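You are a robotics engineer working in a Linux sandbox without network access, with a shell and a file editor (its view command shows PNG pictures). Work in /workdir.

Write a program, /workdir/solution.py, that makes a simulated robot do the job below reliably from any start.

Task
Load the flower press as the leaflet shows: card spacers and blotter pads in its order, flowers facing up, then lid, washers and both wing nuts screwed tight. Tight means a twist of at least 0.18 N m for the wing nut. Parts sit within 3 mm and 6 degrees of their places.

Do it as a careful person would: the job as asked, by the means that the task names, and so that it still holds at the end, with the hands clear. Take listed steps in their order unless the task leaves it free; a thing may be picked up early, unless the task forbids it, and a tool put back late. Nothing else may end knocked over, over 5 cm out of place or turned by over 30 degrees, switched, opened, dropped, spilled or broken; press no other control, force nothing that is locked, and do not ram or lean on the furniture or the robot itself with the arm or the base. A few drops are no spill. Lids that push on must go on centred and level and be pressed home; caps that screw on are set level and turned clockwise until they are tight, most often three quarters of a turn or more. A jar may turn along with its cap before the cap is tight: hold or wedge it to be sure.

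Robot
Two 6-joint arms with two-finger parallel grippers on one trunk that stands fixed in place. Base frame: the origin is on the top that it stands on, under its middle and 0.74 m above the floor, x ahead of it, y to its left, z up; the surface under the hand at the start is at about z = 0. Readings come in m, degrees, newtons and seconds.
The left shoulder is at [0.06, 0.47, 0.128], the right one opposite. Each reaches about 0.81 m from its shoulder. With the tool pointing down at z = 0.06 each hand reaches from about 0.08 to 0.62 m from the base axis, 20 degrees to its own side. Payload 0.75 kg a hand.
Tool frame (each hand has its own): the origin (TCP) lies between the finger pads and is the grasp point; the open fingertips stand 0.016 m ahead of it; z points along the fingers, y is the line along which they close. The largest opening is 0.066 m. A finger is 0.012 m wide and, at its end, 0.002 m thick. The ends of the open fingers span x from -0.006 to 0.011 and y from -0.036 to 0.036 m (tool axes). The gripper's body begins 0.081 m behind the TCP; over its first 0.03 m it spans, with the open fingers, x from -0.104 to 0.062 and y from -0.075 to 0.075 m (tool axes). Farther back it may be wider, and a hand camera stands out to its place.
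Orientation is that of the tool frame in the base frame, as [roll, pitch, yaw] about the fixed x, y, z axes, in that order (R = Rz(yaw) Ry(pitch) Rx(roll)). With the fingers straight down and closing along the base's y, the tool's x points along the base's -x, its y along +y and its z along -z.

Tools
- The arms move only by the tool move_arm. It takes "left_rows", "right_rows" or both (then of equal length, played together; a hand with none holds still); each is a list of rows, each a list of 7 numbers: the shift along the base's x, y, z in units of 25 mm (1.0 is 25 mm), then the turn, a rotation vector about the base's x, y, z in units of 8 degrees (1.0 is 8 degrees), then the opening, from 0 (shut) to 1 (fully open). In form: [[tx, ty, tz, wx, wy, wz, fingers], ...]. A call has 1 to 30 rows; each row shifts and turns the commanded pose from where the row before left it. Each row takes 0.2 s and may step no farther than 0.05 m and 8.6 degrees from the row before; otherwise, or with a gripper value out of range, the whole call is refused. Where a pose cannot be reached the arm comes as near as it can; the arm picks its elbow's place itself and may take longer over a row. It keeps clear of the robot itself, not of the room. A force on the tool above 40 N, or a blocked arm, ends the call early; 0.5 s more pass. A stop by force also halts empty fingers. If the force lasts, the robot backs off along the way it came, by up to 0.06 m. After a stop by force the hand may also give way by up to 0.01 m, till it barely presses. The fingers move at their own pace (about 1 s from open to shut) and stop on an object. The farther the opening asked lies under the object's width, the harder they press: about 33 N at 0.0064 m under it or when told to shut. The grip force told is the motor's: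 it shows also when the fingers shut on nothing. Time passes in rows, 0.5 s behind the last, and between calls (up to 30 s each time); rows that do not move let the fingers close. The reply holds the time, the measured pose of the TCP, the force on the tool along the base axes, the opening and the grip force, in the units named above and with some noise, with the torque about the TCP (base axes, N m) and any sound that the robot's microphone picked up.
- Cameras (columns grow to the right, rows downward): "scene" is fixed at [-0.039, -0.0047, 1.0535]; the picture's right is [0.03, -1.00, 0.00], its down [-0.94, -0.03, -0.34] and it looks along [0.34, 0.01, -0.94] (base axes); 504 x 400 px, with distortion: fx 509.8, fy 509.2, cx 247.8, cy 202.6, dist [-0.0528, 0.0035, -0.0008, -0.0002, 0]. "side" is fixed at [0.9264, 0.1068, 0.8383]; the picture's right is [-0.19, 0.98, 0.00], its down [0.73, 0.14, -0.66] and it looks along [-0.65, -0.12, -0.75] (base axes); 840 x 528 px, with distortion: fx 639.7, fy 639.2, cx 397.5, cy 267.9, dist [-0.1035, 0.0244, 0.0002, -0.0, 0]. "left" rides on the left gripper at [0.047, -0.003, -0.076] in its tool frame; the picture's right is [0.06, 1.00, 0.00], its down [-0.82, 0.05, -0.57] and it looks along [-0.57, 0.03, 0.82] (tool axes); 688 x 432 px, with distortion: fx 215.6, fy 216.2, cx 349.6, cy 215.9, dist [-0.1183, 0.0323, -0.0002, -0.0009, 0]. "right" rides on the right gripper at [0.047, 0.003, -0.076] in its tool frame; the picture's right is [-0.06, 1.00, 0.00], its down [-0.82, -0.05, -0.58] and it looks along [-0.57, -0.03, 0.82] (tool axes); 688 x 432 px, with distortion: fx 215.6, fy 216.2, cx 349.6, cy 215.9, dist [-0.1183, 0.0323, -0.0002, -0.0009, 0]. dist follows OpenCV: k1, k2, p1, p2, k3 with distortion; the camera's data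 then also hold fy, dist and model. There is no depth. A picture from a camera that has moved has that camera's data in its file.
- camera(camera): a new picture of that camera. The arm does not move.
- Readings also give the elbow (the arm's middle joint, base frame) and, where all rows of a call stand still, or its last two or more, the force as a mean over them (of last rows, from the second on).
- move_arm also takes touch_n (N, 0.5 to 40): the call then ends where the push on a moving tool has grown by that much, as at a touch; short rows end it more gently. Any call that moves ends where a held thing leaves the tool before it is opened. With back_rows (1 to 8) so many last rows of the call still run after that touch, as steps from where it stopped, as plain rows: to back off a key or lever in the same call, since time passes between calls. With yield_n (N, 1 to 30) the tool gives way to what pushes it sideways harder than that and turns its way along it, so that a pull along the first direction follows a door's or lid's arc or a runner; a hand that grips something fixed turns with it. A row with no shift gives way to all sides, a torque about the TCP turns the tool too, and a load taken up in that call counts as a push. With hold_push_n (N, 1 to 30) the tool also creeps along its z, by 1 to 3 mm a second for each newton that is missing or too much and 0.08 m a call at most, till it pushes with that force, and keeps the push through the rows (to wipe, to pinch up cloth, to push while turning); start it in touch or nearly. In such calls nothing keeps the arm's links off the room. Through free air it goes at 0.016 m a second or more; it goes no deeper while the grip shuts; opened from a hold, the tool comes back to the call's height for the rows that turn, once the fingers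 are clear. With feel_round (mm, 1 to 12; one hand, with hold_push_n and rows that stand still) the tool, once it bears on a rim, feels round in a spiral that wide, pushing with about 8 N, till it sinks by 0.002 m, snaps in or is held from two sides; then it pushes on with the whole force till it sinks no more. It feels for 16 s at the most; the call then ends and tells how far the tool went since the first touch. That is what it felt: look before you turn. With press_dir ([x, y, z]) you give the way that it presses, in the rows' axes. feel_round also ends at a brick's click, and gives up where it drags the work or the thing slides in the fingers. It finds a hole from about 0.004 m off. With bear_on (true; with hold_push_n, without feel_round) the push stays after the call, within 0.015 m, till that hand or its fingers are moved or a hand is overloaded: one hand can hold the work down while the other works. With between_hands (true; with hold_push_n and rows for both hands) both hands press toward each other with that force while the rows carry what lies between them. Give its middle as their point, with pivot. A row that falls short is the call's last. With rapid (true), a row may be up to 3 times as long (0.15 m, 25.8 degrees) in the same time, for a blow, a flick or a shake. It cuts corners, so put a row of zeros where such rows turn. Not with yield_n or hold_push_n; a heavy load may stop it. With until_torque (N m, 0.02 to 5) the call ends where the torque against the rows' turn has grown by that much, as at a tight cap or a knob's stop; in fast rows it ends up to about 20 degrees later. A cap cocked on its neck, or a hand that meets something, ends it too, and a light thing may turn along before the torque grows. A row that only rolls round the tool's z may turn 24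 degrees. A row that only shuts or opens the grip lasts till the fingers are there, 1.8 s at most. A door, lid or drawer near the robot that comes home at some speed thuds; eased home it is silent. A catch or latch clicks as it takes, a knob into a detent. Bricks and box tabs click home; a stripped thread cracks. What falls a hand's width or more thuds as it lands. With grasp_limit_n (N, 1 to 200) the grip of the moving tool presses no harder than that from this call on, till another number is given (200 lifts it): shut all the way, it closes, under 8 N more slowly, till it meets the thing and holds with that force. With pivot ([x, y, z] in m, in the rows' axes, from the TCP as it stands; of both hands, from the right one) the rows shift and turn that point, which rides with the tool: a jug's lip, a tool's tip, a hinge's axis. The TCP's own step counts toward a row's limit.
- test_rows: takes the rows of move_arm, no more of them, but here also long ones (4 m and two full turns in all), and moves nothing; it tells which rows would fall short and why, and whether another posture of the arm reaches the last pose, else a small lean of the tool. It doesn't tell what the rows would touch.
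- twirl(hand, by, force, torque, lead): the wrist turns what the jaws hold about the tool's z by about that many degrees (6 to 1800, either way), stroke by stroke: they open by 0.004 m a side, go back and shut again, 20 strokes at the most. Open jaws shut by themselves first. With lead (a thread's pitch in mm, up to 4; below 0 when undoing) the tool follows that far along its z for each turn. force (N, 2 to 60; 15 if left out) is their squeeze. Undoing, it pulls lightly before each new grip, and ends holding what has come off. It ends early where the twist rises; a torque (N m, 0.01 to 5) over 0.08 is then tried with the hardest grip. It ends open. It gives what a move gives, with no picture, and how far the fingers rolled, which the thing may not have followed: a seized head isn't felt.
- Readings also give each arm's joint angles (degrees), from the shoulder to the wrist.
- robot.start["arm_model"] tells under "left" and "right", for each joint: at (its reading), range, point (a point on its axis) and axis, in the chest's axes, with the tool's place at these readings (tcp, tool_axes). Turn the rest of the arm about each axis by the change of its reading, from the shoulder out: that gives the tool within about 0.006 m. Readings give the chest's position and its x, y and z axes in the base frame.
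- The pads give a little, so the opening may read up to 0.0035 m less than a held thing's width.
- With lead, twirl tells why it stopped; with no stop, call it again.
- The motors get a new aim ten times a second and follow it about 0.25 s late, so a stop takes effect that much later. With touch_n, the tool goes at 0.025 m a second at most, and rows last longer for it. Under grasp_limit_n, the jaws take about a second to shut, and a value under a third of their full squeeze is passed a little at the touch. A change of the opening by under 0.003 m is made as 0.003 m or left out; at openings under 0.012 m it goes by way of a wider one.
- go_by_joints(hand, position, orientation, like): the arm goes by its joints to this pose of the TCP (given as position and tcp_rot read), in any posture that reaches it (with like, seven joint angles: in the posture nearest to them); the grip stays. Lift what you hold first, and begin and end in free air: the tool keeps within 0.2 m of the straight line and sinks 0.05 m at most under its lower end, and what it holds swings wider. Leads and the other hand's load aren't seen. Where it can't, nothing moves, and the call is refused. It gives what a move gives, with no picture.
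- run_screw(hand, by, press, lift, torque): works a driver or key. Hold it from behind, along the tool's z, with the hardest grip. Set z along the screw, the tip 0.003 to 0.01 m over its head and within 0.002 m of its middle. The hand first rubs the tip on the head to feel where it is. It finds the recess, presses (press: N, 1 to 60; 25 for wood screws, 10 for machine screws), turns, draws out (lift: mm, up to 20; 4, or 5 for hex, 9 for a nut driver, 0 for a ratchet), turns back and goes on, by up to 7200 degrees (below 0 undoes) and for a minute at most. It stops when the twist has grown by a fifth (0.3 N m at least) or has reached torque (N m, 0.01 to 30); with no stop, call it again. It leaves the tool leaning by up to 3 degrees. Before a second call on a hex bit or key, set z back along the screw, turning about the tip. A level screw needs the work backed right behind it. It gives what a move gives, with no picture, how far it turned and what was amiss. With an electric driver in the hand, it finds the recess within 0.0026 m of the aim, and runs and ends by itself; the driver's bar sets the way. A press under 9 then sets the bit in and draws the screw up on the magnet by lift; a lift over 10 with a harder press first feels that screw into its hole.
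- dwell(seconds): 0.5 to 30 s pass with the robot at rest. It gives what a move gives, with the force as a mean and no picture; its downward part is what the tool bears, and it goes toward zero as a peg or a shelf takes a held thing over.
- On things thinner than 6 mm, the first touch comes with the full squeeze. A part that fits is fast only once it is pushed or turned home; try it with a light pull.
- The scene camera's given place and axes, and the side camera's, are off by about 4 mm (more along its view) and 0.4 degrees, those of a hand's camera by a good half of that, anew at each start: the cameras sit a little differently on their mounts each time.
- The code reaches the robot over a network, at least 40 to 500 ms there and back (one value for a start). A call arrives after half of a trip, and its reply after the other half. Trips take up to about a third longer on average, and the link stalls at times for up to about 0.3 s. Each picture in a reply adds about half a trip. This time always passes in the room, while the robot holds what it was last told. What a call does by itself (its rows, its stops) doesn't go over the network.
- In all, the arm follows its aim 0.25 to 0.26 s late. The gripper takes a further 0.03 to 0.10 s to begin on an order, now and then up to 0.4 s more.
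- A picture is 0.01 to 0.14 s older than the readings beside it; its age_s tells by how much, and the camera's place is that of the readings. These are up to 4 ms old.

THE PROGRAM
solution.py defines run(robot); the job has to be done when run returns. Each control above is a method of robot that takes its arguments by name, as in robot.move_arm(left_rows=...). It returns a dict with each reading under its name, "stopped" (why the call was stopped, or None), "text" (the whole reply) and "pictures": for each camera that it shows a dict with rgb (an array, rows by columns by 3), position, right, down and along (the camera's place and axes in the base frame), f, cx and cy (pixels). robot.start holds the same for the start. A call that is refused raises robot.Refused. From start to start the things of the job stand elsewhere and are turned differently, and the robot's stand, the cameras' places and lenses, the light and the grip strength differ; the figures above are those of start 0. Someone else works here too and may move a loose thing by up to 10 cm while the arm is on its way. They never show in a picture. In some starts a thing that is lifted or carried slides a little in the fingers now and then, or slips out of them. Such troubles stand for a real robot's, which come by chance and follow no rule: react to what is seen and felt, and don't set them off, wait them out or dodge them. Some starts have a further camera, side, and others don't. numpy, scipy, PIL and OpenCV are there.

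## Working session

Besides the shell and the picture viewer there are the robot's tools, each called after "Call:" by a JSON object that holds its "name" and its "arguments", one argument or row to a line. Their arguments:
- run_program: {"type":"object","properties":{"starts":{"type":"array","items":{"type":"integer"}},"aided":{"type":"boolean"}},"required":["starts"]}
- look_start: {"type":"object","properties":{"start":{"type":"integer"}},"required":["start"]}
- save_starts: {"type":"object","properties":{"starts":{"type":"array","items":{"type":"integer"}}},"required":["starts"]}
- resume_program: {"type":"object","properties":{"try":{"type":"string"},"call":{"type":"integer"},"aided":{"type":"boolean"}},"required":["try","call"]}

Start 0 reads:
time: 0.0
left_position: [0.3579, 0.2152, 0.2236]
left_tcp_rot: [179.2, -0.9, 179.8]
left_force: [-0.7, -0.5, -0.9]
left_torque: [0.03, 0.01, -0.01]
left_width: 0.066
left_gripper_force: 0.1
left_joint angles: [40.5, 7.2, 0.0, 81.9, 0.0, 92.2, 40.2]
left_elbow: [0.1329, 0.407, 0.418]
right_position: [0.3427, -0.0777, 0.2215]
right_tcp_rot: [-178.9, -0.8, -179.5]
right_force: [-0.2, 0.0, 0.4]
right_torque: [0.0, 0.0, 0.05]
right_width: 0.066
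right_gripper_force: 0.0
right_joint angles: [54.2, 28.1, 0.0, 51.0, 0.1, 102.3, 53.7]
right_elbow: [0.173, -0.3129, 0.3649]
chest position: [0.0002, -0.0001, 0.128]
chest axes: [[1.0, 0.0, 0.0], [0.0, 1.0, 0.0], [0.0, 0.0, 1.0]]
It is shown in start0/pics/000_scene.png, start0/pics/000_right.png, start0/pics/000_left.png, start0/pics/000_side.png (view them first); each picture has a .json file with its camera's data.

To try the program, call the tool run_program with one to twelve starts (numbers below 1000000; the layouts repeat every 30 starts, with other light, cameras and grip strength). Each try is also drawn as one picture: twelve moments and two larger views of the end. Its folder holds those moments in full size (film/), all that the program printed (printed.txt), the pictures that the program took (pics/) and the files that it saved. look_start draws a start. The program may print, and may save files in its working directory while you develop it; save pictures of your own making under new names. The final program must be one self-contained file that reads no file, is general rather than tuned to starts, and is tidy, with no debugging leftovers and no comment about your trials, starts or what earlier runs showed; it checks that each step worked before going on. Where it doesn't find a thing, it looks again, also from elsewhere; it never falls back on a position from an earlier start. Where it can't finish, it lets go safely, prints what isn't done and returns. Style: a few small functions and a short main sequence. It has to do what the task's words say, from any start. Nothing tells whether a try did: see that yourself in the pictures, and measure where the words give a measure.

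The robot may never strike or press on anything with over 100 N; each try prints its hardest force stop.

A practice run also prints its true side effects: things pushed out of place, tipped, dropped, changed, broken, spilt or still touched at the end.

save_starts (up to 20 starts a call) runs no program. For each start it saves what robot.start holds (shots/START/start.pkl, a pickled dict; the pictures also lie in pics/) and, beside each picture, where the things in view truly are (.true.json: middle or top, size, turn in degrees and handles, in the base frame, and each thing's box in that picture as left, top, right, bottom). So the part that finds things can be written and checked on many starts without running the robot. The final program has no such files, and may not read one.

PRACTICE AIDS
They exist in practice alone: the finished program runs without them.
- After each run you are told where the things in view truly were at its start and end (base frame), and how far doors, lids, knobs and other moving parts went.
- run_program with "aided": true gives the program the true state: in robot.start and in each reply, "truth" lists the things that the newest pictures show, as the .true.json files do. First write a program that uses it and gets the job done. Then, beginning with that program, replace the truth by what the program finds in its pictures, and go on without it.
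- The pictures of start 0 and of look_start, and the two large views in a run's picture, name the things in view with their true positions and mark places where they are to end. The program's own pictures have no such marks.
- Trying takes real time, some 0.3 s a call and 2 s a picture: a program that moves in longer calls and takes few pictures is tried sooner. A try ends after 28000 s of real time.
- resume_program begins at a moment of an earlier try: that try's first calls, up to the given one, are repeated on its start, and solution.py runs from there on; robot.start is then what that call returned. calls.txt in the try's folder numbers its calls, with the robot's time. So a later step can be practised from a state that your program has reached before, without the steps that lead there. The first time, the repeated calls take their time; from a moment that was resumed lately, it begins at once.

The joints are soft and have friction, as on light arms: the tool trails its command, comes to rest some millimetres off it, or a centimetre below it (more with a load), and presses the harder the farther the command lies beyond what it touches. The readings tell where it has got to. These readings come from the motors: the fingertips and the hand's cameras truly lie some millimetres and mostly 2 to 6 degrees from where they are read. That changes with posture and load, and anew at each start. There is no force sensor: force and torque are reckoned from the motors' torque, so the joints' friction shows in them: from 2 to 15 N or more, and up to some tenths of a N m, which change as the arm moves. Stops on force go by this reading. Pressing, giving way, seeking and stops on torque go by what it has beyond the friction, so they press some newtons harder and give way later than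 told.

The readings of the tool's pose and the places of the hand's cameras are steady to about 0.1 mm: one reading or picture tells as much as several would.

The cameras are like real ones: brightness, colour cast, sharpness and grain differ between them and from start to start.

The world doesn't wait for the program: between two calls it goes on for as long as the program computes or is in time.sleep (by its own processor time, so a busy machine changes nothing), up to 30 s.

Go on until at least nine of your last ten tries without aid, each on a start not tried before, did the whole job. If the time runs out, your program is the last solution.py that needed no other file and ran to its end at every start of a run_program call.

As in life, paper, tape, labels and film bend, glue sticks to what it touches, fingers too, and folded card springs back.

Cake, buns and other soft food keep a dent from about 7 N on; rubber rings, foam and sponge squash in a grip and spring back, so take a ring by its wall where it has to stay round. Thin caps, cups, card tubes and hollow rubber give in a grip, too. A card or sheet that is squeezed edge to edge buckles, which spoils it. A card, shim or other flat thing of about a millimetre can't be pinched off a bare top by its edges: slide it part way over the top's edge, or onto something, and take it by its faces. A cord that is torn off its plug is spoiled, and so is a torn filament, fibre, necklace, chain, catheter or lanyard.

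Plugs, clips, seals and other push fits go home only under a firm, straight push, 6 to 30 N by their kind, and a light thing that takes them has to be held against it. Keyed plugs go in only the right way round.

```bash
cd /workdir; ls -laR . | head -50; cat start0/pics/*.json | head -150
```

```text
.:
total 16
drwxr-xr-x  4 agent agent 4096 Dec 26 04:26 .
drwxr-xr-x 22 root  root  4096 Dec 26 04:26 ..
drwxr-xr-x  2 agent agent 4096 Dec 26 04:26 pics
drwxr-xr-x  3 agent agent 4096 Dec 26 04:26 start0

./pics:
total 8
drwxr-xr-x 2 agent agent 4096 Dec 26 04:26 .
drwxr-xr-x 4 agent agent 4096 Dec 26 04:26 ..

./start0:
total 12
drwxr-xr-x 3 agent agent 4096 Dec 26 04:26 .
drwxr-xr-x 4 agent agent 4096 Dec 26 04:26 ..
drwxr-xr-x 2 agent agent 4096 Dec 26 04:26 pics

./start0/pics:
total 1904
drwxr-xr-x 2 agent agent   4096 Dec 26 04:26 .
drwxr-xr-x 3 agent agent   4096 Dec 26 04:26 ..
-rw-r--r-- 1 agent agent    275 Jan  1  1970 000_left.json
-rw-r--r-- 1 agent agent 433176 Jan  1  1970 000_left.png
-rw-r--r-- 1 agent agent    280 Jan  1  1970 000_right.json
-rw-r--r-- 1 agent agent 468006 Jan  1  1970 000_right.png
-rw-r--r-- 1 agent agent    278 Jan  1  1970 000_scene.json
-rw-r--r-- 1 agent agent 338589 Jan  1  1970 000_scene.png
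-rw-r--r-- 1 agent agent    272 Jan  1  1970 000_side.json
-rw-r--r-- 1 agent agent 675868 Jan  1  1970 000_side.png
{"position": [0.3128, 0.2123, 0.3], "right": [-0.0552, 0.9984, 0.0157], "down": [0.8258, 0.0369, 0.5628], "along": [0.5612, 0.0441, -0.8265], "f": 215.6, "cx": 349.6, "cy": 215.9, "fy": 216.2, "dist": [-0.1183, 0.0323, -0.0002, -0.0009, 0], "model": "radial", "age_s": 0.037}{"position": [0.2971, -0.073, 0.2981], "right": [0.0508, 0.9985, -0.0181], "down": [0.8247, -0.0317, 0.5647], "along": [0.5633, -0.0436, -0.8252], "f": 215.6, "cx": 349.6, "cy": 215.9, "fy": 216.2, "dist": [-0.1183, 0.0323, -0.0002, -0.0009, 0], "model": "radial", "age_s": 0.027}{"position": [-0.039, -0.0047, 1.0535], "right": [0.0307, -0.9995, 0.0], "down": [-0.939, -0.0288, -0.3428], "along": [0.3426, 0.0105, -0.9394], "f": 509.8, "cx": 247.8, "cy": 202.6, "fy": 509.2, "dist": [-0.0528, 0.0035, -0.0008, -0.0002, 0], "model": "radial", "age_s": 0.038}{"position": [0.9264, 0.1068, 0.8383], "right": [-0.187, 0.9824, 0.0], "down": [0.7338, 0.1397, -0.6648], "along": [-0.6531, -0.1243, -0.747], "f": 639.7, "cx": 397.5, "cy": 267.9, "fy": 639.2, "dist": [-0.1035, 0.0244, 0.0002, -0.0, 0], "model": "radial", "age_s": 0.034}
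```

View /workdir/start0/pics/000_scene.png

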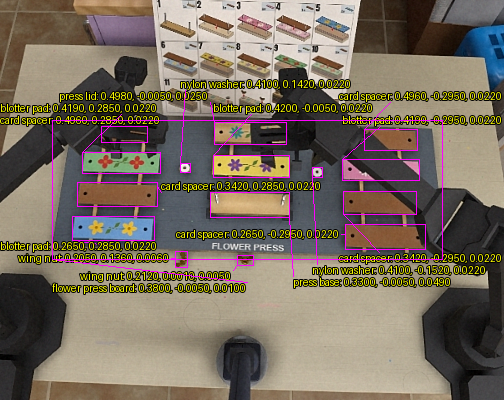

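View /workdir/start0/pics/000_side.png

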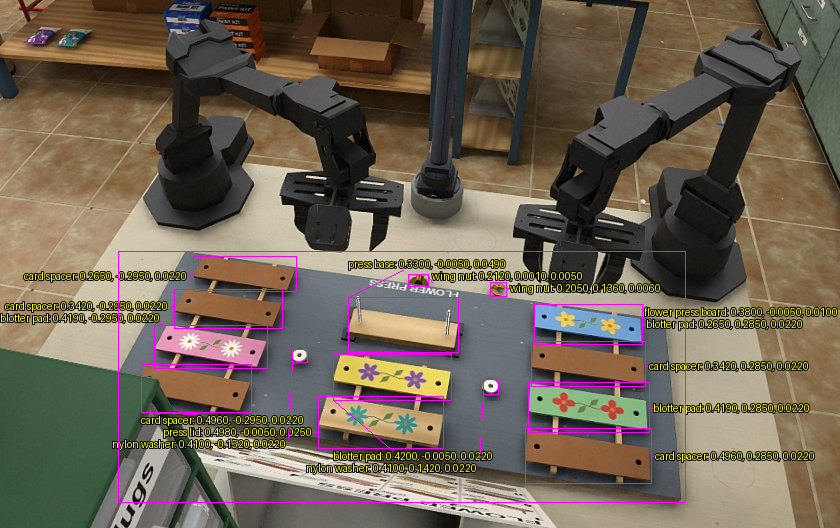

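View /workdir/start0/pics/000_left.png

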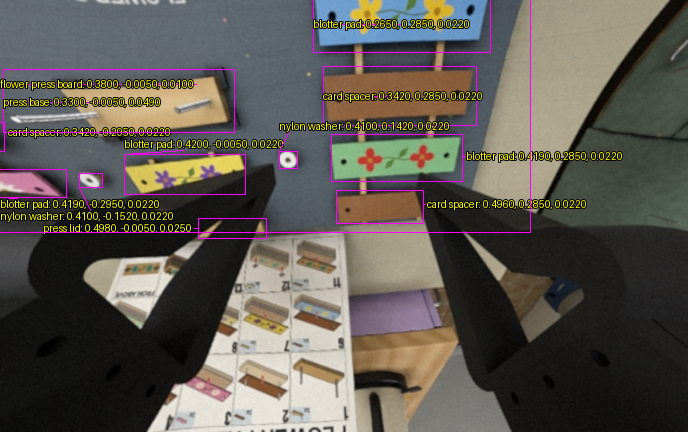

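View /workdir/start0/pics/000_right.png

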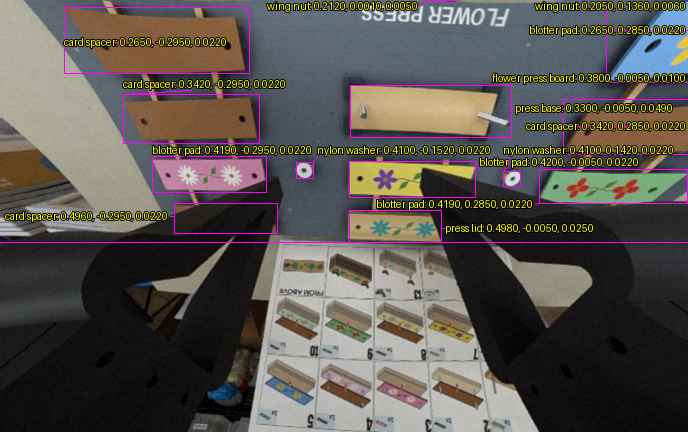

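Call:
{"name": "save_starts", "arguments": {
  "starts": [0,1,2,3,4,5,6,7,8,9,10,11,12,13,14,15,16,17,18,19]
}}

```text
shots/0: start.pkl, pics/000_scene.true.json, pics/000_right.true.json, pics/000_left.true.json, pics/000_side.true.json
shots/1: start.pkl, pics/000_scene.true.json, pics/000_right.true.json, pics/000_left.true.json, pics/000_side.true.json
shots/2: start.pkl, pics/000_scene.true.json, pics/000_right.true.json, pics/000_left.true.json, pics/000_side.true.json
shots/3: start.pkl, pics/000_scene.true.json, pics/000_right.true.json, pics/000_left.true.json, pics/000_side.true.json
shots/4: start.pkl, pics/000_scene.true.json, pics/000_right.true.json, pics/000_left.true.json, pics/000_side.true.json
shots/5: start.pkl, pics/000_scene.true.json, pics/000_right.true.json, pics/000_left.true.json, pics/000_side.true.json
shots/6: start.pkl, pics/000_scene.true.json, pics/000_right.true.json, pics/000_left.true.json, pics/000_side.true.json
shots/7: start.pkl, pics/000_scene.true.json, pics/000_right.true.json, pics/000_left.true.json, pics/000_side.true.json
shots/8: start.pkl, pics/000_scene.true.json, pics/000_right.true.json, pics/000_left.true.json, pics/000_side.true.json
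shots/9: start.pkl, pics/000_scene.true.json, pics/000_right.true.json, pics/000_left.true.json, pics/000_side.true.json
shots/10: start.pkl, pics/000_scene.true.json, pics/000_right.true.json, pics/000_left.true.json, pics/000_side.true.json
shots/11: start.pkl, pics/000_scene.true.json, pics/000_right.true.json, pics/000_left.true.json, pics/000_side.true.json
shots/12: start.pkl, pics/000_scene.true.json, pics/000_right.true.json, pics/000_left.true.json, pics/000_side.true.json
shots/13: start.pkl, pics/000_scene.true.json, pics/000_right.true.json, pics/000_left.true.json, pics/000_side.true.json
shots/14: start.pkl, pics/000_scene.true.json, pics/000_right.true.json, pics/000_left.true.json, pics/000_side.true.json
shots/15: start.pkl, pics/000_scene.true.json, pics/000_right.true.json, pics/000_left.true.json, pics/000_side.true.json
shots/16: start.pkl, pics/000_scene.true.json, pics/000_right.true.json, pics/000_left.true.json, pics/000_side.true.json
shots/17: start.pkl, pics/000_scene.true.json, pics/000_right.true.json, pics/000_left.true.json, pics/000_side.true.json
shots/18: start.pkl, pics/000_scene.true.json, pics/000_right.true.json, pics/000_left.true.json, pics/000_side.true.json
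shots/19: start.pkl, pics/000_scene.true.json, pics/000_right.true.json, pics/000_left.true.json, pics/000_side.true.json
```

```bash
cd /workdir; nproc; free -g; python3 -c "import cv2,scipy,numpy,sys;print(cv2.__version__,scipy.__version__,numpy.__version__,sys.version)"; pip list 2>/dev/null
```

```text
2
               total        used        free      shared  buff/cache   available
Mem:               3           0           3           0           0           3
Swap:              0           0           0
4.12.0 1.16.1 2.3.5 3.13.15 (main, Aug  5 2026, 12:25:43) [GCC 15.3.0]
```

Call:
{"name": "save_starts", "arguments": {
  "starts": [20,21,22,23,24,25,26,27,28,29,30,31,32,33,34,35,36,37,38,39]
}}

```text
shots/20: start.pkl, pics/000_scene.true.json, pics/000_right.true.json, pics/000_left.true.json, pics/000_side.true.json
shots/21: start.pkl, pics/000_scene.true.json, pics/000_right.true.json, pics/000_left.true.json, pics/000_side.true.json
shots/22: start.pkl, pics/000_scene.true.json, pics/000_right.true.json, pics/000_left.true.json, pics/000_side.true.json
shots/23: start.pkl, pics/000_scene.true.json, pics/000_right.true.json, pics/000_left.true.json, pics/000_side.true.json
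shots/24: start.pkl, pics/000_scene.true.json, pics/000_right.true.json, pics/000_left.true.json, pics/000_side.true.json
shots/25: start.pkl, pics/000_scene.true.json, pics/000_right.true.json, pics/000_left.true.json, pics/000_side.true.json
shots/26: start.pkl, pics/000_scene.true.json, pics/000_right.true.json, pics/000_left.true.json, pics/000_side.true.json
shots/27: start.pkl, pics/000_scene.true.json, pics/000_right.true.json, pics/000_left.true.json, pics/000_side.true.json
shots/28: start.pkl, pics/000_scene.true.json, pics/000_right.true.json, pics/000_left.true.json, pics/000_side.true.json
shots/29: start.pkl, pics/000_scene.true.json, pics/000_right.true.json, pics/000_left.true.json, pics/000_side.true.json
shots/30: start.pkl, pics/000_scene.true.json, pics/000_right.true.json, pics/000_left.true.json, pics/000_side.true.json
shots/31: start.pkl, pics/000_scene.true.json, pics/000_right.true.json, pics/000_left.true.json, pics/000_side.true.json
shots/32: start.pkl, pics/000_scene.true.json, pics/000_right.true.json, pics/000_left.true.json, pics/000_side.true.json
shots/33: start.pkl, pics/000_scene.true.json, pics/000_right.true.json, pics/000_left.true.json, pics/000_side.true.json
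shots/34: start.pkl, pics/000_scene.true.json, pics/000_right.true.json, pics/000_left.true.json, pics/000_side.true.json
shots/35: start.pkl, pics/000_scene.true.json, pics/000_right.true.json, pics/000_left.true.json, pics/000_side.true.json
shots/36: start.pkl, pics/000_scene.true.json, pics/000_right.true.json, pics/000_left.true.json, pics/000_side.true.json
shots/37: start.pkl, pics/000_scene.true.json, pics/000_right.true.json, pics/000_left.true.json, pics/000_side.true.json
shots/38: start.pkl, pics/000_scene.true.json, pics/000_right.true.json, pics/000_left.true.json, pics/000_side.true.json
shots/39: start.pkl, pics/000_scene.true.json, pics/000_right.true.json, pics/000_left.true.json, pics/000_side.true.json
```

```bash
cd /workdir; ls -R shots/0; cat shots/0/pics/000_scene.true.json; echo; python3 -c "
import pickle
s=pickle.load(open('shots/0/start.pkl','rb'))
for k,v in s.items():
    if k=='pictures':
        for c,p in v.items(): print(c,{a:(b if a!='rgb' else b.shape) for a,b in p.items()})
    else: print(k,':',v)
"
```

```text
shots/0:
pics
start.pkl

shots/0/pics:
000_left.json
000_left.png
000_left.true.json
000_right.json
000_right.png
000_right.true.json
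000_scene.json
000_scene.png
000_scene.true.json
000_side.json
000_side.png
000_side.true.json
{"time_s": 0.0, "things": [{"name": "card spacer", "centre": [0.342, 0.285, 0.022], "size": [0.17, 0.048, 0.004], "yaw": -90.0, "tilt": 0, "foot_top_z": [0.02, 0.024], "box": [77, 182, 157, 206]}, {"name": "blotter pad", "centre": [0.419, -0.295, 0.022], "size": [0.17, 0.048, 0.004], "yaw": -90.0, "tilt": 0, "foot_top_z": [0.02, 0.024], "box": [342, 159, 419, 180]}, {"name": "card spacer", "centre": [0.265, -0.295, 0.022], "size": [0.17, 0.048, 0.004], "yaw": -90.0, "tilt": 0, "foot_top_z": [0.02, 0.024], "box": [345, 224, 425, 249]}, {"name": "blotter pad", "centre": [0.265, 0.285, 0.022], "size": [0.17, 0.048, 0.004], "yaw": -90.0, "tilt": 0, "foot_top_z": [0.02, 0.024], "box": [72, 216, 154, 240]}, {"name": "card spacer", "centre": [0.496, 0.285, 0.022], "size": [0.17, 0.048, 0.004], "yaw": -90.0, "tilt": 0, "foot_top_z": [0.02, 0.024], "box": [101, 126, 147, 142]}, {"name": "blotter pad", "centre": [0.42, -0.005, 0.022], "size": [0.17, 0.048, 0.004], "yaw": -90.0, "tilt": 0, "foot_top_z": [0.02, 0.024], "box": [213, 155, 289, 177]}, {"name": "card spacer", "centre": [0.342, -0.295, 0.022], "size": [0.17, 0.048, 0.004], "yaw": -90.0, "tilt": 0, "foot_top_z": [0.02, 0.024], "box": [343, 191, 416, 214]}, {"name": "blotter pad", "centre": [0.419, 0.285, 0.022], "size": [0.17, 0.048, 0.004], "yaw": -90.0, "tilt": 0, "foot_top_z": [0.02, 0.024], "box": [82, 152, 160, 173]}, {"name": "card spacer", "centre": [0.496, -0.295, 0.022], "size": [0.17, 0.048, 0.004], "yaw": -90.0, "tilt": 0, "foot_top_z": [0.02, 0.024], "box": [364, 129, 417, 150]}, {"name": "press lid", "centre": [0.498, -0.005, 0.025], "size": [0.17, 0.048, 0.01], "yaw": -90.0, "tilt": 0, "foot_top_z": [0.02, 0.03], "box":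 [214, 122, 286, 144]}, {"name": "nylon washer", "centre": [0.41, 0.142, 0.022], "size": [0.022, 0.022, 0.004], "yaw": -90.0, "tilt": 0, "foot_top_z": [0.02, 0.024], "box": [180, 163, 190, 172]}, {"name": "nylon washer", "centre": [0.41, -0.152, 0.022], "size": [0.022, 0.022, 0.004], "yaw": -90.0, "tilt": 0, "foot_top_z": [0.02, 0.024], "box": [312, 167, 322, 177]}, {"name": "wing nut", "centre": [0.205, 0.136, 0.006], "size": [0.034, 0.015, 0.019], "yaw": 159.0, "tilt": 98, "foot_top_z": [-0.006, 0.018], "box": [175, 251, 187, 267]}, {"name": "wing nut", "centre": [0.212, 0.001, 0.005], "size": [0.034, 0.015, 0.019], "yaw": -90.0, "tilt": 115, "foot_top_z": [-0.005, 0.016], "box": [237, 255, 253, 265]}, {"name": "press base", "centre": [0.33, -0.005, 0.049], "size": [0.17, 0.048, 0.073], "yaw": -90.0, "tilt": 0, "foot_top_z": [0.012, 0.085], "box": [210, 192, 289, 217]}, {"name": "flower press board", "centre": [0.38, -0.005, 0.01], "size": [0.84, 0.31, 0.02], "yaw": -90.0, "tilt": 0, "foot_top_z": [0.0, 0.02], "box": [52, 120, 442, 259]}]}
stopped : None
text : time: 0.0
left_position: [0.3579, 0.2152, 0.2236]
left_tcp_rot: [179.2, -0.9, 179.8]
left_force: [-0.7, -0.5, -0.9]
left_torque: [0.03, 0.01, -0.01]
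left_width: 0.066
left_gripper_force: 0.1
left_joint angles: [40.5, 7.2, 0.0, 81.9, 0.0, 92.2, 40.2]
left_elbow: [0.1329, 0.407, 0.418]
right_position: [0.3427, -0.0777, 0.2215]
right_tcp_rot: [-178.9, -0.8, -179.5]
right_force: [-0.2, 0.0, 0.4]
right_torque: [0.0, 0.0, 0.05]
right_width: 0.066
right_gripper_force: 0.0
right_joint angles: [54.2, 28.1, 0.0, 51.0, 0.1, 102.3, 53.7]
right_elbow: [0.173, -0.3129, 0.3649]
chest position: [0.0002, -0.0001, 0.128]
chest axes: [[1.0, 0.0, 0.0], [0.0, 1.0, 0.0], [0.0, 0.0, 1.0]]
time : 0.0
left_position : [0.3579, 0.2152, 0.2236]
left_tcp_rot : [179.2, -0.9, 179.8]
left_force : [-0.7, -0.5, -0.9]
left_torque : [0.03, 0.01, -0.01]
left_width : 0.066
left_gripper_force : 0.1
left_joint angles : [40.5, 7.2, 0.0, 81.9, 0.0, 92.2, 40.2]
left_elbow : [0.1329, 0.407, 0.418]
right_position : [0.3427, -0.0777, 0.2215]
right_tcp_rot : [-178.9, -0.8, -179.5]
right_force : [-0.2, 0.0, 0.4]
right_torque : [0.0, 0.0, 0.05]
right_width : 0.066
right_gripper_force : 0.0
right_joint angles : [54.2, 28.1, 0.0, 51.0, 0.1, 102.3, 53.7]
right_elbow : [0.173, -0.3129, 0.3649]
chest position : [0.0002, -0.0001, 0.128]
chest axes : [[1.0, 0.0, 0.0], [0.0, 1.0, 0.0], [0.0, 0.0, 1.0]]
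scene {'position': array([-0.039 , -0.0047,  1.0535]), 'right': array([ 0.0307, -0.9995,  0.    ]), 'down': array([-0.939 , -0.0288, -0.3428]), 'along': array([ 0.3426,  0.0105, -0.9394]), 'f': 509.8, 'cx': 247.8, 'cy': 202.6, 'fy': 509.2, 'dist': array([-0.0528,  0.0035, -0.0008, -0.0002,  0.    ]), 'model': 'radial', 'age_s': 0.038, 'rgb': (400, 504, 3)}
right {'position': array([ 0.2971, -0.073 ,  0.2981]), 'right': array([ 0.0508,  0.9985, -0.0181]), 'down': array([ 0.8247, -0.0317,  0.5647]), 'along': array([ 0.5633, -0.0436, -0.8252]), 'f': 215.6, 'cx': 349.6, 'cy': 215.9, 'fy': 216.2, 'dist': array([-0.1183,  0.0323, -0.0002, -0.0009,  0.    ]), 'model': 'radial', 'age_s': 0.027, 'rgb': (432, 688, 3)}
left {'position': array([0.3128, 0.2123, 0.3   ]), 'right': array([-0.0552,  0.9984,  0.0157]), 'down': array([0.8258, 0.0369, 0.5628]), 'along': array([ 0.5612,  0.0441, -0.8265]), 'f': 215.6, 'cx': 349.6, 'cy': 215.9, 'fy': 216.2, 'dist': array([-0.1183,  0.0323, -0.0002, -0.0009,  0.    ]), 'model': 'radial', 'age_s': 0.037, 'rgb': (432, 688, 3)}
side {'position': array([0.9264, 0.1068, 0.8383]), 'right': array([-0.187 ,  0.9824,  0.    ]), 'down': array([ 0.7338,  0.1397, -0.6648]), 'along': array([-0.6531, -0.1243, -0.747 ]), 'f': 639.7, 'cx': 397.5, 'cy': 267.9, 'fy': 639.2, 'dist': array([-0.1035,  0.0244,  0.0002, -0.    ,  0.    ]), 'model': 'radial', 'age_s': 0.034, 'rgb': (528, 840, 3)}
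arm_model : {'left': {'at': [40.53, 7.15, 0.0, 81.89, 0.04, 92.21, 40.24], 'range': [[-175.0, 175.0], [-104.0, 70.0], [0.0, 0.0], [2.0, 178.0], [-175.0, 175.0], [-105.0, 126.0], [-175.0, 175.0]], 'point': [[0.06, 0.47, -0.048], [0.06, 0.47, 0.0], [0.06, 0.47, 0.0], [0.1333, 0.4073, 0.2903], [0.2853, 0.2774, 0.2937], [0.3613, 0.2124, 0.2953], [0.3595, 0.2138, 0.1906]], 'axis': [[0.0, 0.0, -1.0], [0.6499, 0.76, 0.0], [0.0, 0.0, 0.0], [0.6499, 0.76, 0.0], [-0.7599, 0.6498, -0.0168], [0.6499, 0.76, -0.0008], [0.0171, -0.0136, 0.9998]], 'slides': [False, False, False, False, False, False, False], 'tcp': [0.3579, 0.2151, 0.0956], 'tool_axes': [[-0.9999, 0.0042, 0.0163], [0.0045, 0.9999, 0.0135], [-0.0163, 0.0136, -0.9998]]}, 'right': {'at': [54.22, 28.1, 0.0, 50.97, 0.05, 102.28, 53.69], 'range': [[-175.0, 175.0], [-104.0, 70.0], [0.0, 0.0], [2.0, 178.0], [-175.0, 175.0], [-105.0, 126.0], [-175.0, 175.0]], 'point': [[0.06, -0.47, -0.048], [0.06, -0.47, 0.0], [0.06, -0.47, 0.0], [0.1733, -0.3128, 0.2366], [0.2882, -0.1534, 0.2745], [0.3456, -0.0738, 0.2935], [0.344, -0.0757, 0.1888]], 'axis': [[0.0, 0.0, 1.0], [-0.8113, 0.5847, 0.0], [0.0, 0.0, 0.0], [-0.8113, 0.5847, 0.0], [0.5741, 0.7965, 0.1896], [-0.8114, 0.5846, 0.0009], [-0.0145, -0.0186, -0.9997]], 'slides': [False, False, False, False, False, False, False], 'tcp': [0.3427, -0.0775, 0.0938], 'tool_axes': [[-0.9999, -0.0085, 0.0139], [-0.0088, 0.9998, -0.0185], [-0.0137, -0.0186, -0.9997]]}}
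```

```bash
cd /workdir; mkdir -p v; cat > mont.py <<'E'
import pickle,numpy as np,cv2
from PIL import Image
def load(s): return pickle.load(open(f'shots/{s}/start.pkl','rb'))
for k in range(0,40,10):
    ims=[]
    for s in range(k,k+10):
        d=load(s); p=d['pictures']; im=p['scene']['rgb']
        print(s,list(p),im.shape,p['scene']['position'],p['scene']['along'],p['scene']['f'],p['left']['rgb'].shape,p['left']['f'],d['left_position'],d['right_position'],d['chest position'])
        c=np.zeros((400,504,3),np.uint8); h,w=im.shape[:2]; sc=min(400/h,504/w); im=cv2.resize(im,None,fx=sc,fy=sc); c[:im.shape[0],:im.shape[1]]=im
        cv2.putText(c,str(s),(5,20),0,0.7,(255,255,0),2); ims.append(c)
    ims+= [np.zeros_like(c)]*2
    Image.fromarray(np.vstack([np.hstack(ims[i:i+4]) for i in range(0,12,4)])).save(f'v/m{k}.png')
E
python3 mont.py
```

```text
0 ['scene', 'right', 'left', 'side'] (400, 504, 3) [-0.039  -0.0047  1.0535] [ 0.3426  0.0105 -0.9394] 509.8 (432, 688, 3) 215.6 [0.3579, 0.2152, 0.2236] [0.3427, -0.0777, 0.2215] [0.0002, -0.0001, 0.128]
1 ['scene', 'right', 'left', 'side'] (400, 504, 3) [-0.0591 -0.1061  1.0447] [ 0.3682  0.0867 -0.9257] 475.6 (432, 688, 3) 215.6 [0.3206, 0.1478, 0.2234] [0.3145, -0.1583, 0.2234] [0.0002, -0.0, 0.128]
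2 ['scene', 'right', 'left', 'side'] (400, 504, 3) [-0.2264  1.1044  1.2823] [ 0.3027 -0.645  -0.7017] 510.7 (432, 688, 3) 215.6 [0.3318, 0.12, 0.2228] [0.308, -0.1733, 0.294] [0.0001, -0.0001, 0.1279]
3 ['scene', 'right', 'left', 'side'] (400, 504, 3) [ 0.0893 -0.3257  1.0496] [ 0.1787  0.2755 -0.9446] 458.3 (432, 688, 3) 215.6 [0.3237, 0.1428, 0.2742] [0.3382, -0.0968, 0.2226] [0.0001, 0.0001, 0.1279]
4 ['scene', 'right', 'left', 'side'] (400, 504, 3) [1.0727 0.2248 1.145 ] [-0.5817 -0.2146 -0.7846] 510.7 (432, 688, 3) 215.6 [0.344, 0.081, 0.2497] [0.3524, -0.2238, 0.2241] [0.0001, -0.0001, 0.128]
5 ['scene', 'right', 'left', 'side'] (400, 504, 3) [0.4613 0.0549 1.4452] [-0.0983 -0.057  -0.9935] 510.7 (432, 688, 3) 215.6 [0.3382, 0.1036, 0.2625] [0.3333, -0.1143, 0.2485] [0.0001, 0.0001, 0.1281]
6 ['scene', 'right', 'left', 'side'] (400, 504, 3) [ 0.1253 -0.2201  1.0825] [ 0.1179  0.154  -0.981 ] 427.6 (432, 688, 3) 215.6 [0.33, 0.1251, 0.2228] [0.3119, -0.1653, 0.2804] [0.0, 0.0001, 0.1279]
7 ['scene', 'right', 'left', 'side'] (400, 504, 3) [-3.0000e-04 -2.2060e-01  1.0837e+00] [ 0.3004  0.2193 -0.9283] 388.5 (432, 688, 3) 215.6 [0.2916, 0.3426, 0.257] [0.3948, -0.4694, 0.2022] [0.0002, 0.0001, 0.1277]
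8 ['scene', 'right', 'left', 'side'] (400, 504, 3) [ 0.4921 -0.0033  1.442 ] [-0.1536 -0.0471 -0.987 ] 510.7 (432, 688, 3) 215.6 [0.3215, 0.1455, 0.2233] [0.3115, -0.1665, 0.2568] [-0.0001, -0.0001, 0.1281]
9 ['scene', 'right', 'left', 'side'] (400, 504, 3) [ 0.0412 -0.1734  1.0719] [ 0.2238  0.1364 -0.965 ] 443.2 (432, 688, 3) 215.6 [0.3264, 0.1352, 0.2659] [0.3671, -0.1977, 0.2234] [0.0001, 0.0, 0.1281]
10 ['scene', 'right', 'left', 'side'] (400, 504, 3) [ 0.0335 -0.0739  1.0772] [ 0.2827  0.0438 -0.9582] 491.5 (432, 688, 3) 215.6 [0.3303, 0.1242, 0.2227] [0.327, -0.1327, 0.2674] [-0.0001, 0.0001, 0.1281]
11 ['scene', 'right', 'left', 'side'] (400, 504, 3) [-0.0382  0.1522  1.4105] [ 0.2233 -0.1064 -0.9689] 510.7 (432, 688, 3) 215.6 [0.3591, 0.2133, 0.2234] [0.344, -0.0732, 0.2216] [-0.0, -0.0001, 0.128]
12 ['scene', 'right', 'left', 'side'] (400, 504, 3) [ 0.1172 -0.3409  1.0505] [ 0.1504  0.2867 -0.9461] 440.3 (432, 688, 3) 215.6 [0.315, 0.1615, 0.2705] [0.3363, -0.1015, 0.2224] [0.0, 0.0, 0.1282]
13 ['scene', 'right', 'left', 'side'] (400, 504, 3) [0.8048 0.288  0.8636] [-0.491  -0.3326 -0.8052] 430.2 (432, 688, 3) 215.6 [0.278, 0.0804, 0.2776] [0.2997, -0.1871, 0.2947] [0.0001, 0.0001, 0.1279]
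14 ['scene', 'right', 'left', 'side'] (400, 504, 3) [-0.2217  0.0228  1.3848] [ 0.3624  0.0242 -0.9317] 510.7 (432, 688, 3) 215.6 [0.4246, 0.3215, 0.2232] [0.3504, -0.0352, 0.2214] [0.0, 0.0002, 0.128]
15 ['scene', 'right', 'left', 'side'] (400, 504, 3) [-0.0524 -0.0881  1.0431] [ 0.3718  0.0651 -0.926 ] 484.4 (432, 688, 3) 215.6 [0.3345, 0.1117, 0.223] [0.3189, -0.1505, 0.223] [0.0001, 0.0, 0.1281]
16 ['scene', 'right', 'left', 'side'] (400, 504, 3) [-0.0725  0.1199  1.0566] [ 0.2899 -0.0765 -0.954 ] 442.7 (432, 688, 3) 215.6 [0.3108, 0.3545, 0.2785] [0.2876, -0.0066, 0.221] [0.0, -0.0, 0.1279]
17 ['scene', 'right', 'left', 'side'] (400, 504, 3) [ 0.015  -0.0767  1.0853] [ 0.2442  0.0478 -0.9685] 486.4 (432, 688, 3) 215.6 [0.3128, 0.1651, 0.2443] [0.3246, -0.138, 0.2738] [-0.0001, -0.0, 0.1279]
18 ['scene', 'right', 'left', 'side'] (400, 504, 3) [ 0.1282 -0.0702  1.0963] [ 0.1806  0.0402 -0.9827] 481.3 (432, 688, 3) 215.6 [0.314, 0.1628, 0.2234] [0.3338, -0.1106, 0.2232] [-0.0001, -0.0, 0.1279]
19 ['scene', 'right', 'left', 'side'] (400, 504, 3) [0.8789 0.3528 0.7619] [-0.5809 -0.3963 -0.711 ] 436.5 (432, 688, 3) 215.6 [0.3154, 0.1608, 0.26] [0.3265, -0.1325, 0.2232] [-0.0002, 0.0001, 0.1281]
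20 ['scene', 'right', 'left', 'side'] (400, 504, 3) [ 0.0614 -0.01    1.0806] [ 0.2292  0.0838 -0.9698] 456.6 (432, 688, 3) 215.6 [0.3364, 0.2936, 0.2451] [0.2872, -0.0131, 0.2214] [-0.0001, 0.0, 0.1281]
21 ['scene', 'right', 'left', 'side'] (400, 504, 3) [-0.0758  0.0398  1.0404] [ 0.3551 -0.0565 -0.9331] 476.7 (432, 688, 3) 215.6 [0.3299, 0.2574, 0.2244] [0.3394, -0.0899, 0.222] [0.0001, -0.0001, 0.1278]
22 ['scene', 'right', 'left', 'side'] (400, 504, 3) [ 0.0299 -0.1885  1.0663] [ 0.237   0.1519 -0.9596] 442.1 (432, 688, 3) 215.6 [0.3152, 0.1606, 0.2237] [0.2632, -0.1168, 0.223] [0.0001, 0.0, 0.1279]
23 ['scene', 'right', 'left', 'side'] (400, 504, 3) [ 0.0967 -0.343   1.0456] [ 0.1646  0.2798 -0.9458] 431.0 (432, 688, 3) 215.6 [0.348, 0.2325, 0.2468] [0.3437, -0.0746, 0.2219] [-0.0001, 0.0, 0.1278]
24 ['scene', 'right', 'left', 'side'] (400, 504, 3) [ 0.0224 -0.1233  1.0717] [ 0.2672  0.0976 -0.9587] 457.7 (432, 688, 3) 215.6 [0.3305, 0.1217, 0.2228] [0.3192, -0.1509, 0.2237] [0.0, 0.0, 0.1281]
25 ['scene', 'right', 'left', 'side'] (400, 504, 3) [-0.1001  0.0957  1.0495] [ 0.3245 -0.0613 -0.9439] 461.7 (432, 688, 3) 215.6 [0.3838, 0.3477, 0.2241] [0.2865, -0.0201, 0.2218] [0.0, -0.0001, 0.128]
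26 ['scene', 'right', 'left', 'side'] (400, 504, 3) [0.191  0.0377 1.4542] [ 0.0559 -0.0567 -0.9968] 488.0 (432, 688, 3) 215.6 [0.3139, 0.1627, 0.2237] [0.3338, -0.1096, 0.2228] [-0.0001, -0.0002, 0.128]
27 ['scene', 'right', 'left', 'side'] (400, 504, 3) [-0.1039 -0.0086  1.0468] [ 0.3643  0.0193 -0.9311] 505.9 (432, 688, 3) 215.6 [0.4282, 0.3758, 0.2241] [0.3495, -0.0386, 0.2249] [0.0002, -0.0, 0.128]
28 ['scene', 'right', 'left', 'side'] (400, 504, 3) [ 0.1022 -0.1441  1.0894] [ 0.1611  0.1046 -0.9814] 434.2 (432, 688, 3) 215.6 [0.3162, 0.1581, 0.2233] [0.3242, -0.1387, 0.266] [-0.0001, -0.0, 0.1281]
29 ['scene', 'right', 'left', 'side'] (400, 504, 3) [ 0.0979 -0.3688  1.0445] [ 0.1597  0.2943 -0.9423] 471.3 (432, 688, 3) 215.6 [0.2773, 0.0798, 0.2732] [0.3236, -0.1394, 0.2232] [-0.0001, -0.0002, 0.128]
30 ['scene', 'right', 'left', 'side'] (400, 504, 3) [-0.0878 -0.0411  1.0331] [ 0.408   0.0697 -0.9103] 483.4 (432, 688, 3) 215.6 [0.3576, 0.2624, 0.2242] [0.3368, -0.1001, 0.2222] [0.0001, -0.0, 0.128]
31 ['scene', 'right', 'left', 'side'] (400, 504, 3) [ 0.3715 -0.0745  1.1066] [-0.1129  0.0282 -0.9932] 423.2 (432, 688, 3) 215.6 [0.327, 0.1324, 0.223] [0.3008, -0.1856, 0.2824] [-0.0, -0.0, 0.1282]
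32 ['scene', 'right', 'left', 'side'] (400, 504, 3) [0.8561 0.4334 0.72  ] [-0.5668 -0.4644 -0.6805] 432.0 (432, 688, 3) 215.6 [0.3353, 0.1096, 0.2228] [0.3054, -0.1783, 0.2795] [-0.0001, 0.0001, 0.128]
33 ['scene', 'right', 'left', 'side'] (400, 504, 3) [-0.0521  0.1497  1.3997] [ 0.232  -0.1381 -0.9629] 510.7 (432, 688, 3) 215.6 [0.3223, 0.1442, 0.2236] [0.3336, -0.1113, 0.2227] [-0.0001, 0.0001, 0.1281]
34 ['scene', 'right', 'left', 'side'] (400, 504, 3) [ 0.6381 -0.0737  1.41  ] [-0.279   0.0246 -0.96  ] 510.7 (432, 688, 3) 215.6 [0.3366, 0.1064, 0.2222] [0.321, -0.146, 0.2446] [0.0, 0.0001, 0.1279]
35 ['scene', 'right', 'left', 'side'] (400, 504, 3) [-0.0464 -0.3118  1.392 ] [ 0.238   0.195  -0.9515] 510.7 (432, 688, 3) 215.6 [0.3199, 0.1514, 0.2742] [0.3689, -0.195, 0.2234] [-0.0001, -0.0001, 0.128]
36 ['scene', 'right', 'left', 'side'] (400, 504, 3) [ 0.1177 -0.1074  1.0948] [ 0.1592  0.0739 -0.9845] 445.6 (432, 688, 3) 215.6 [0.3297, 0.1257, 0.223] [0.3249, -0.135, 0.2232] [-0.0, 0.0001, 0.128]
37 ['scene', 'right', 'left', 'side'] (400, 504, 3) [0.4195 0.0499 1.0998] [-0.1311 -0.0095 -0.9913] 487.5 (432, 688, 3) 215.6 [0.28, 0.3122, 0.3501] [0.2863, -0.0241, 0.2219] [0.0, -0.0002, 0.1279]
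38 ['scene', 'right', 'left', 'side'] (400, 504, 3) [-0.0629 -0.0106  1.0418] [ 0.3427 -0.0593 -0.9376] 464.8 (432, 688, 3) 215.6 [0.3321, 0.1177, 0.2226] [0.333, -0.115, 0.2627] [-0.0, -0.0, 0.128]
39 ['scene', 'right', 'left', 'side'] (400, 504, 3) [ 0.4231 -0.0263  1.1003] [-0.1302 -0.0305 -0.991 ] 478.1 (432, 688, 3) 215.6 [0.3349, 0.1092, 0.2223] [0.3259, -0.1334, 0.223] [0.0, -0.0001, 0.1282]
```

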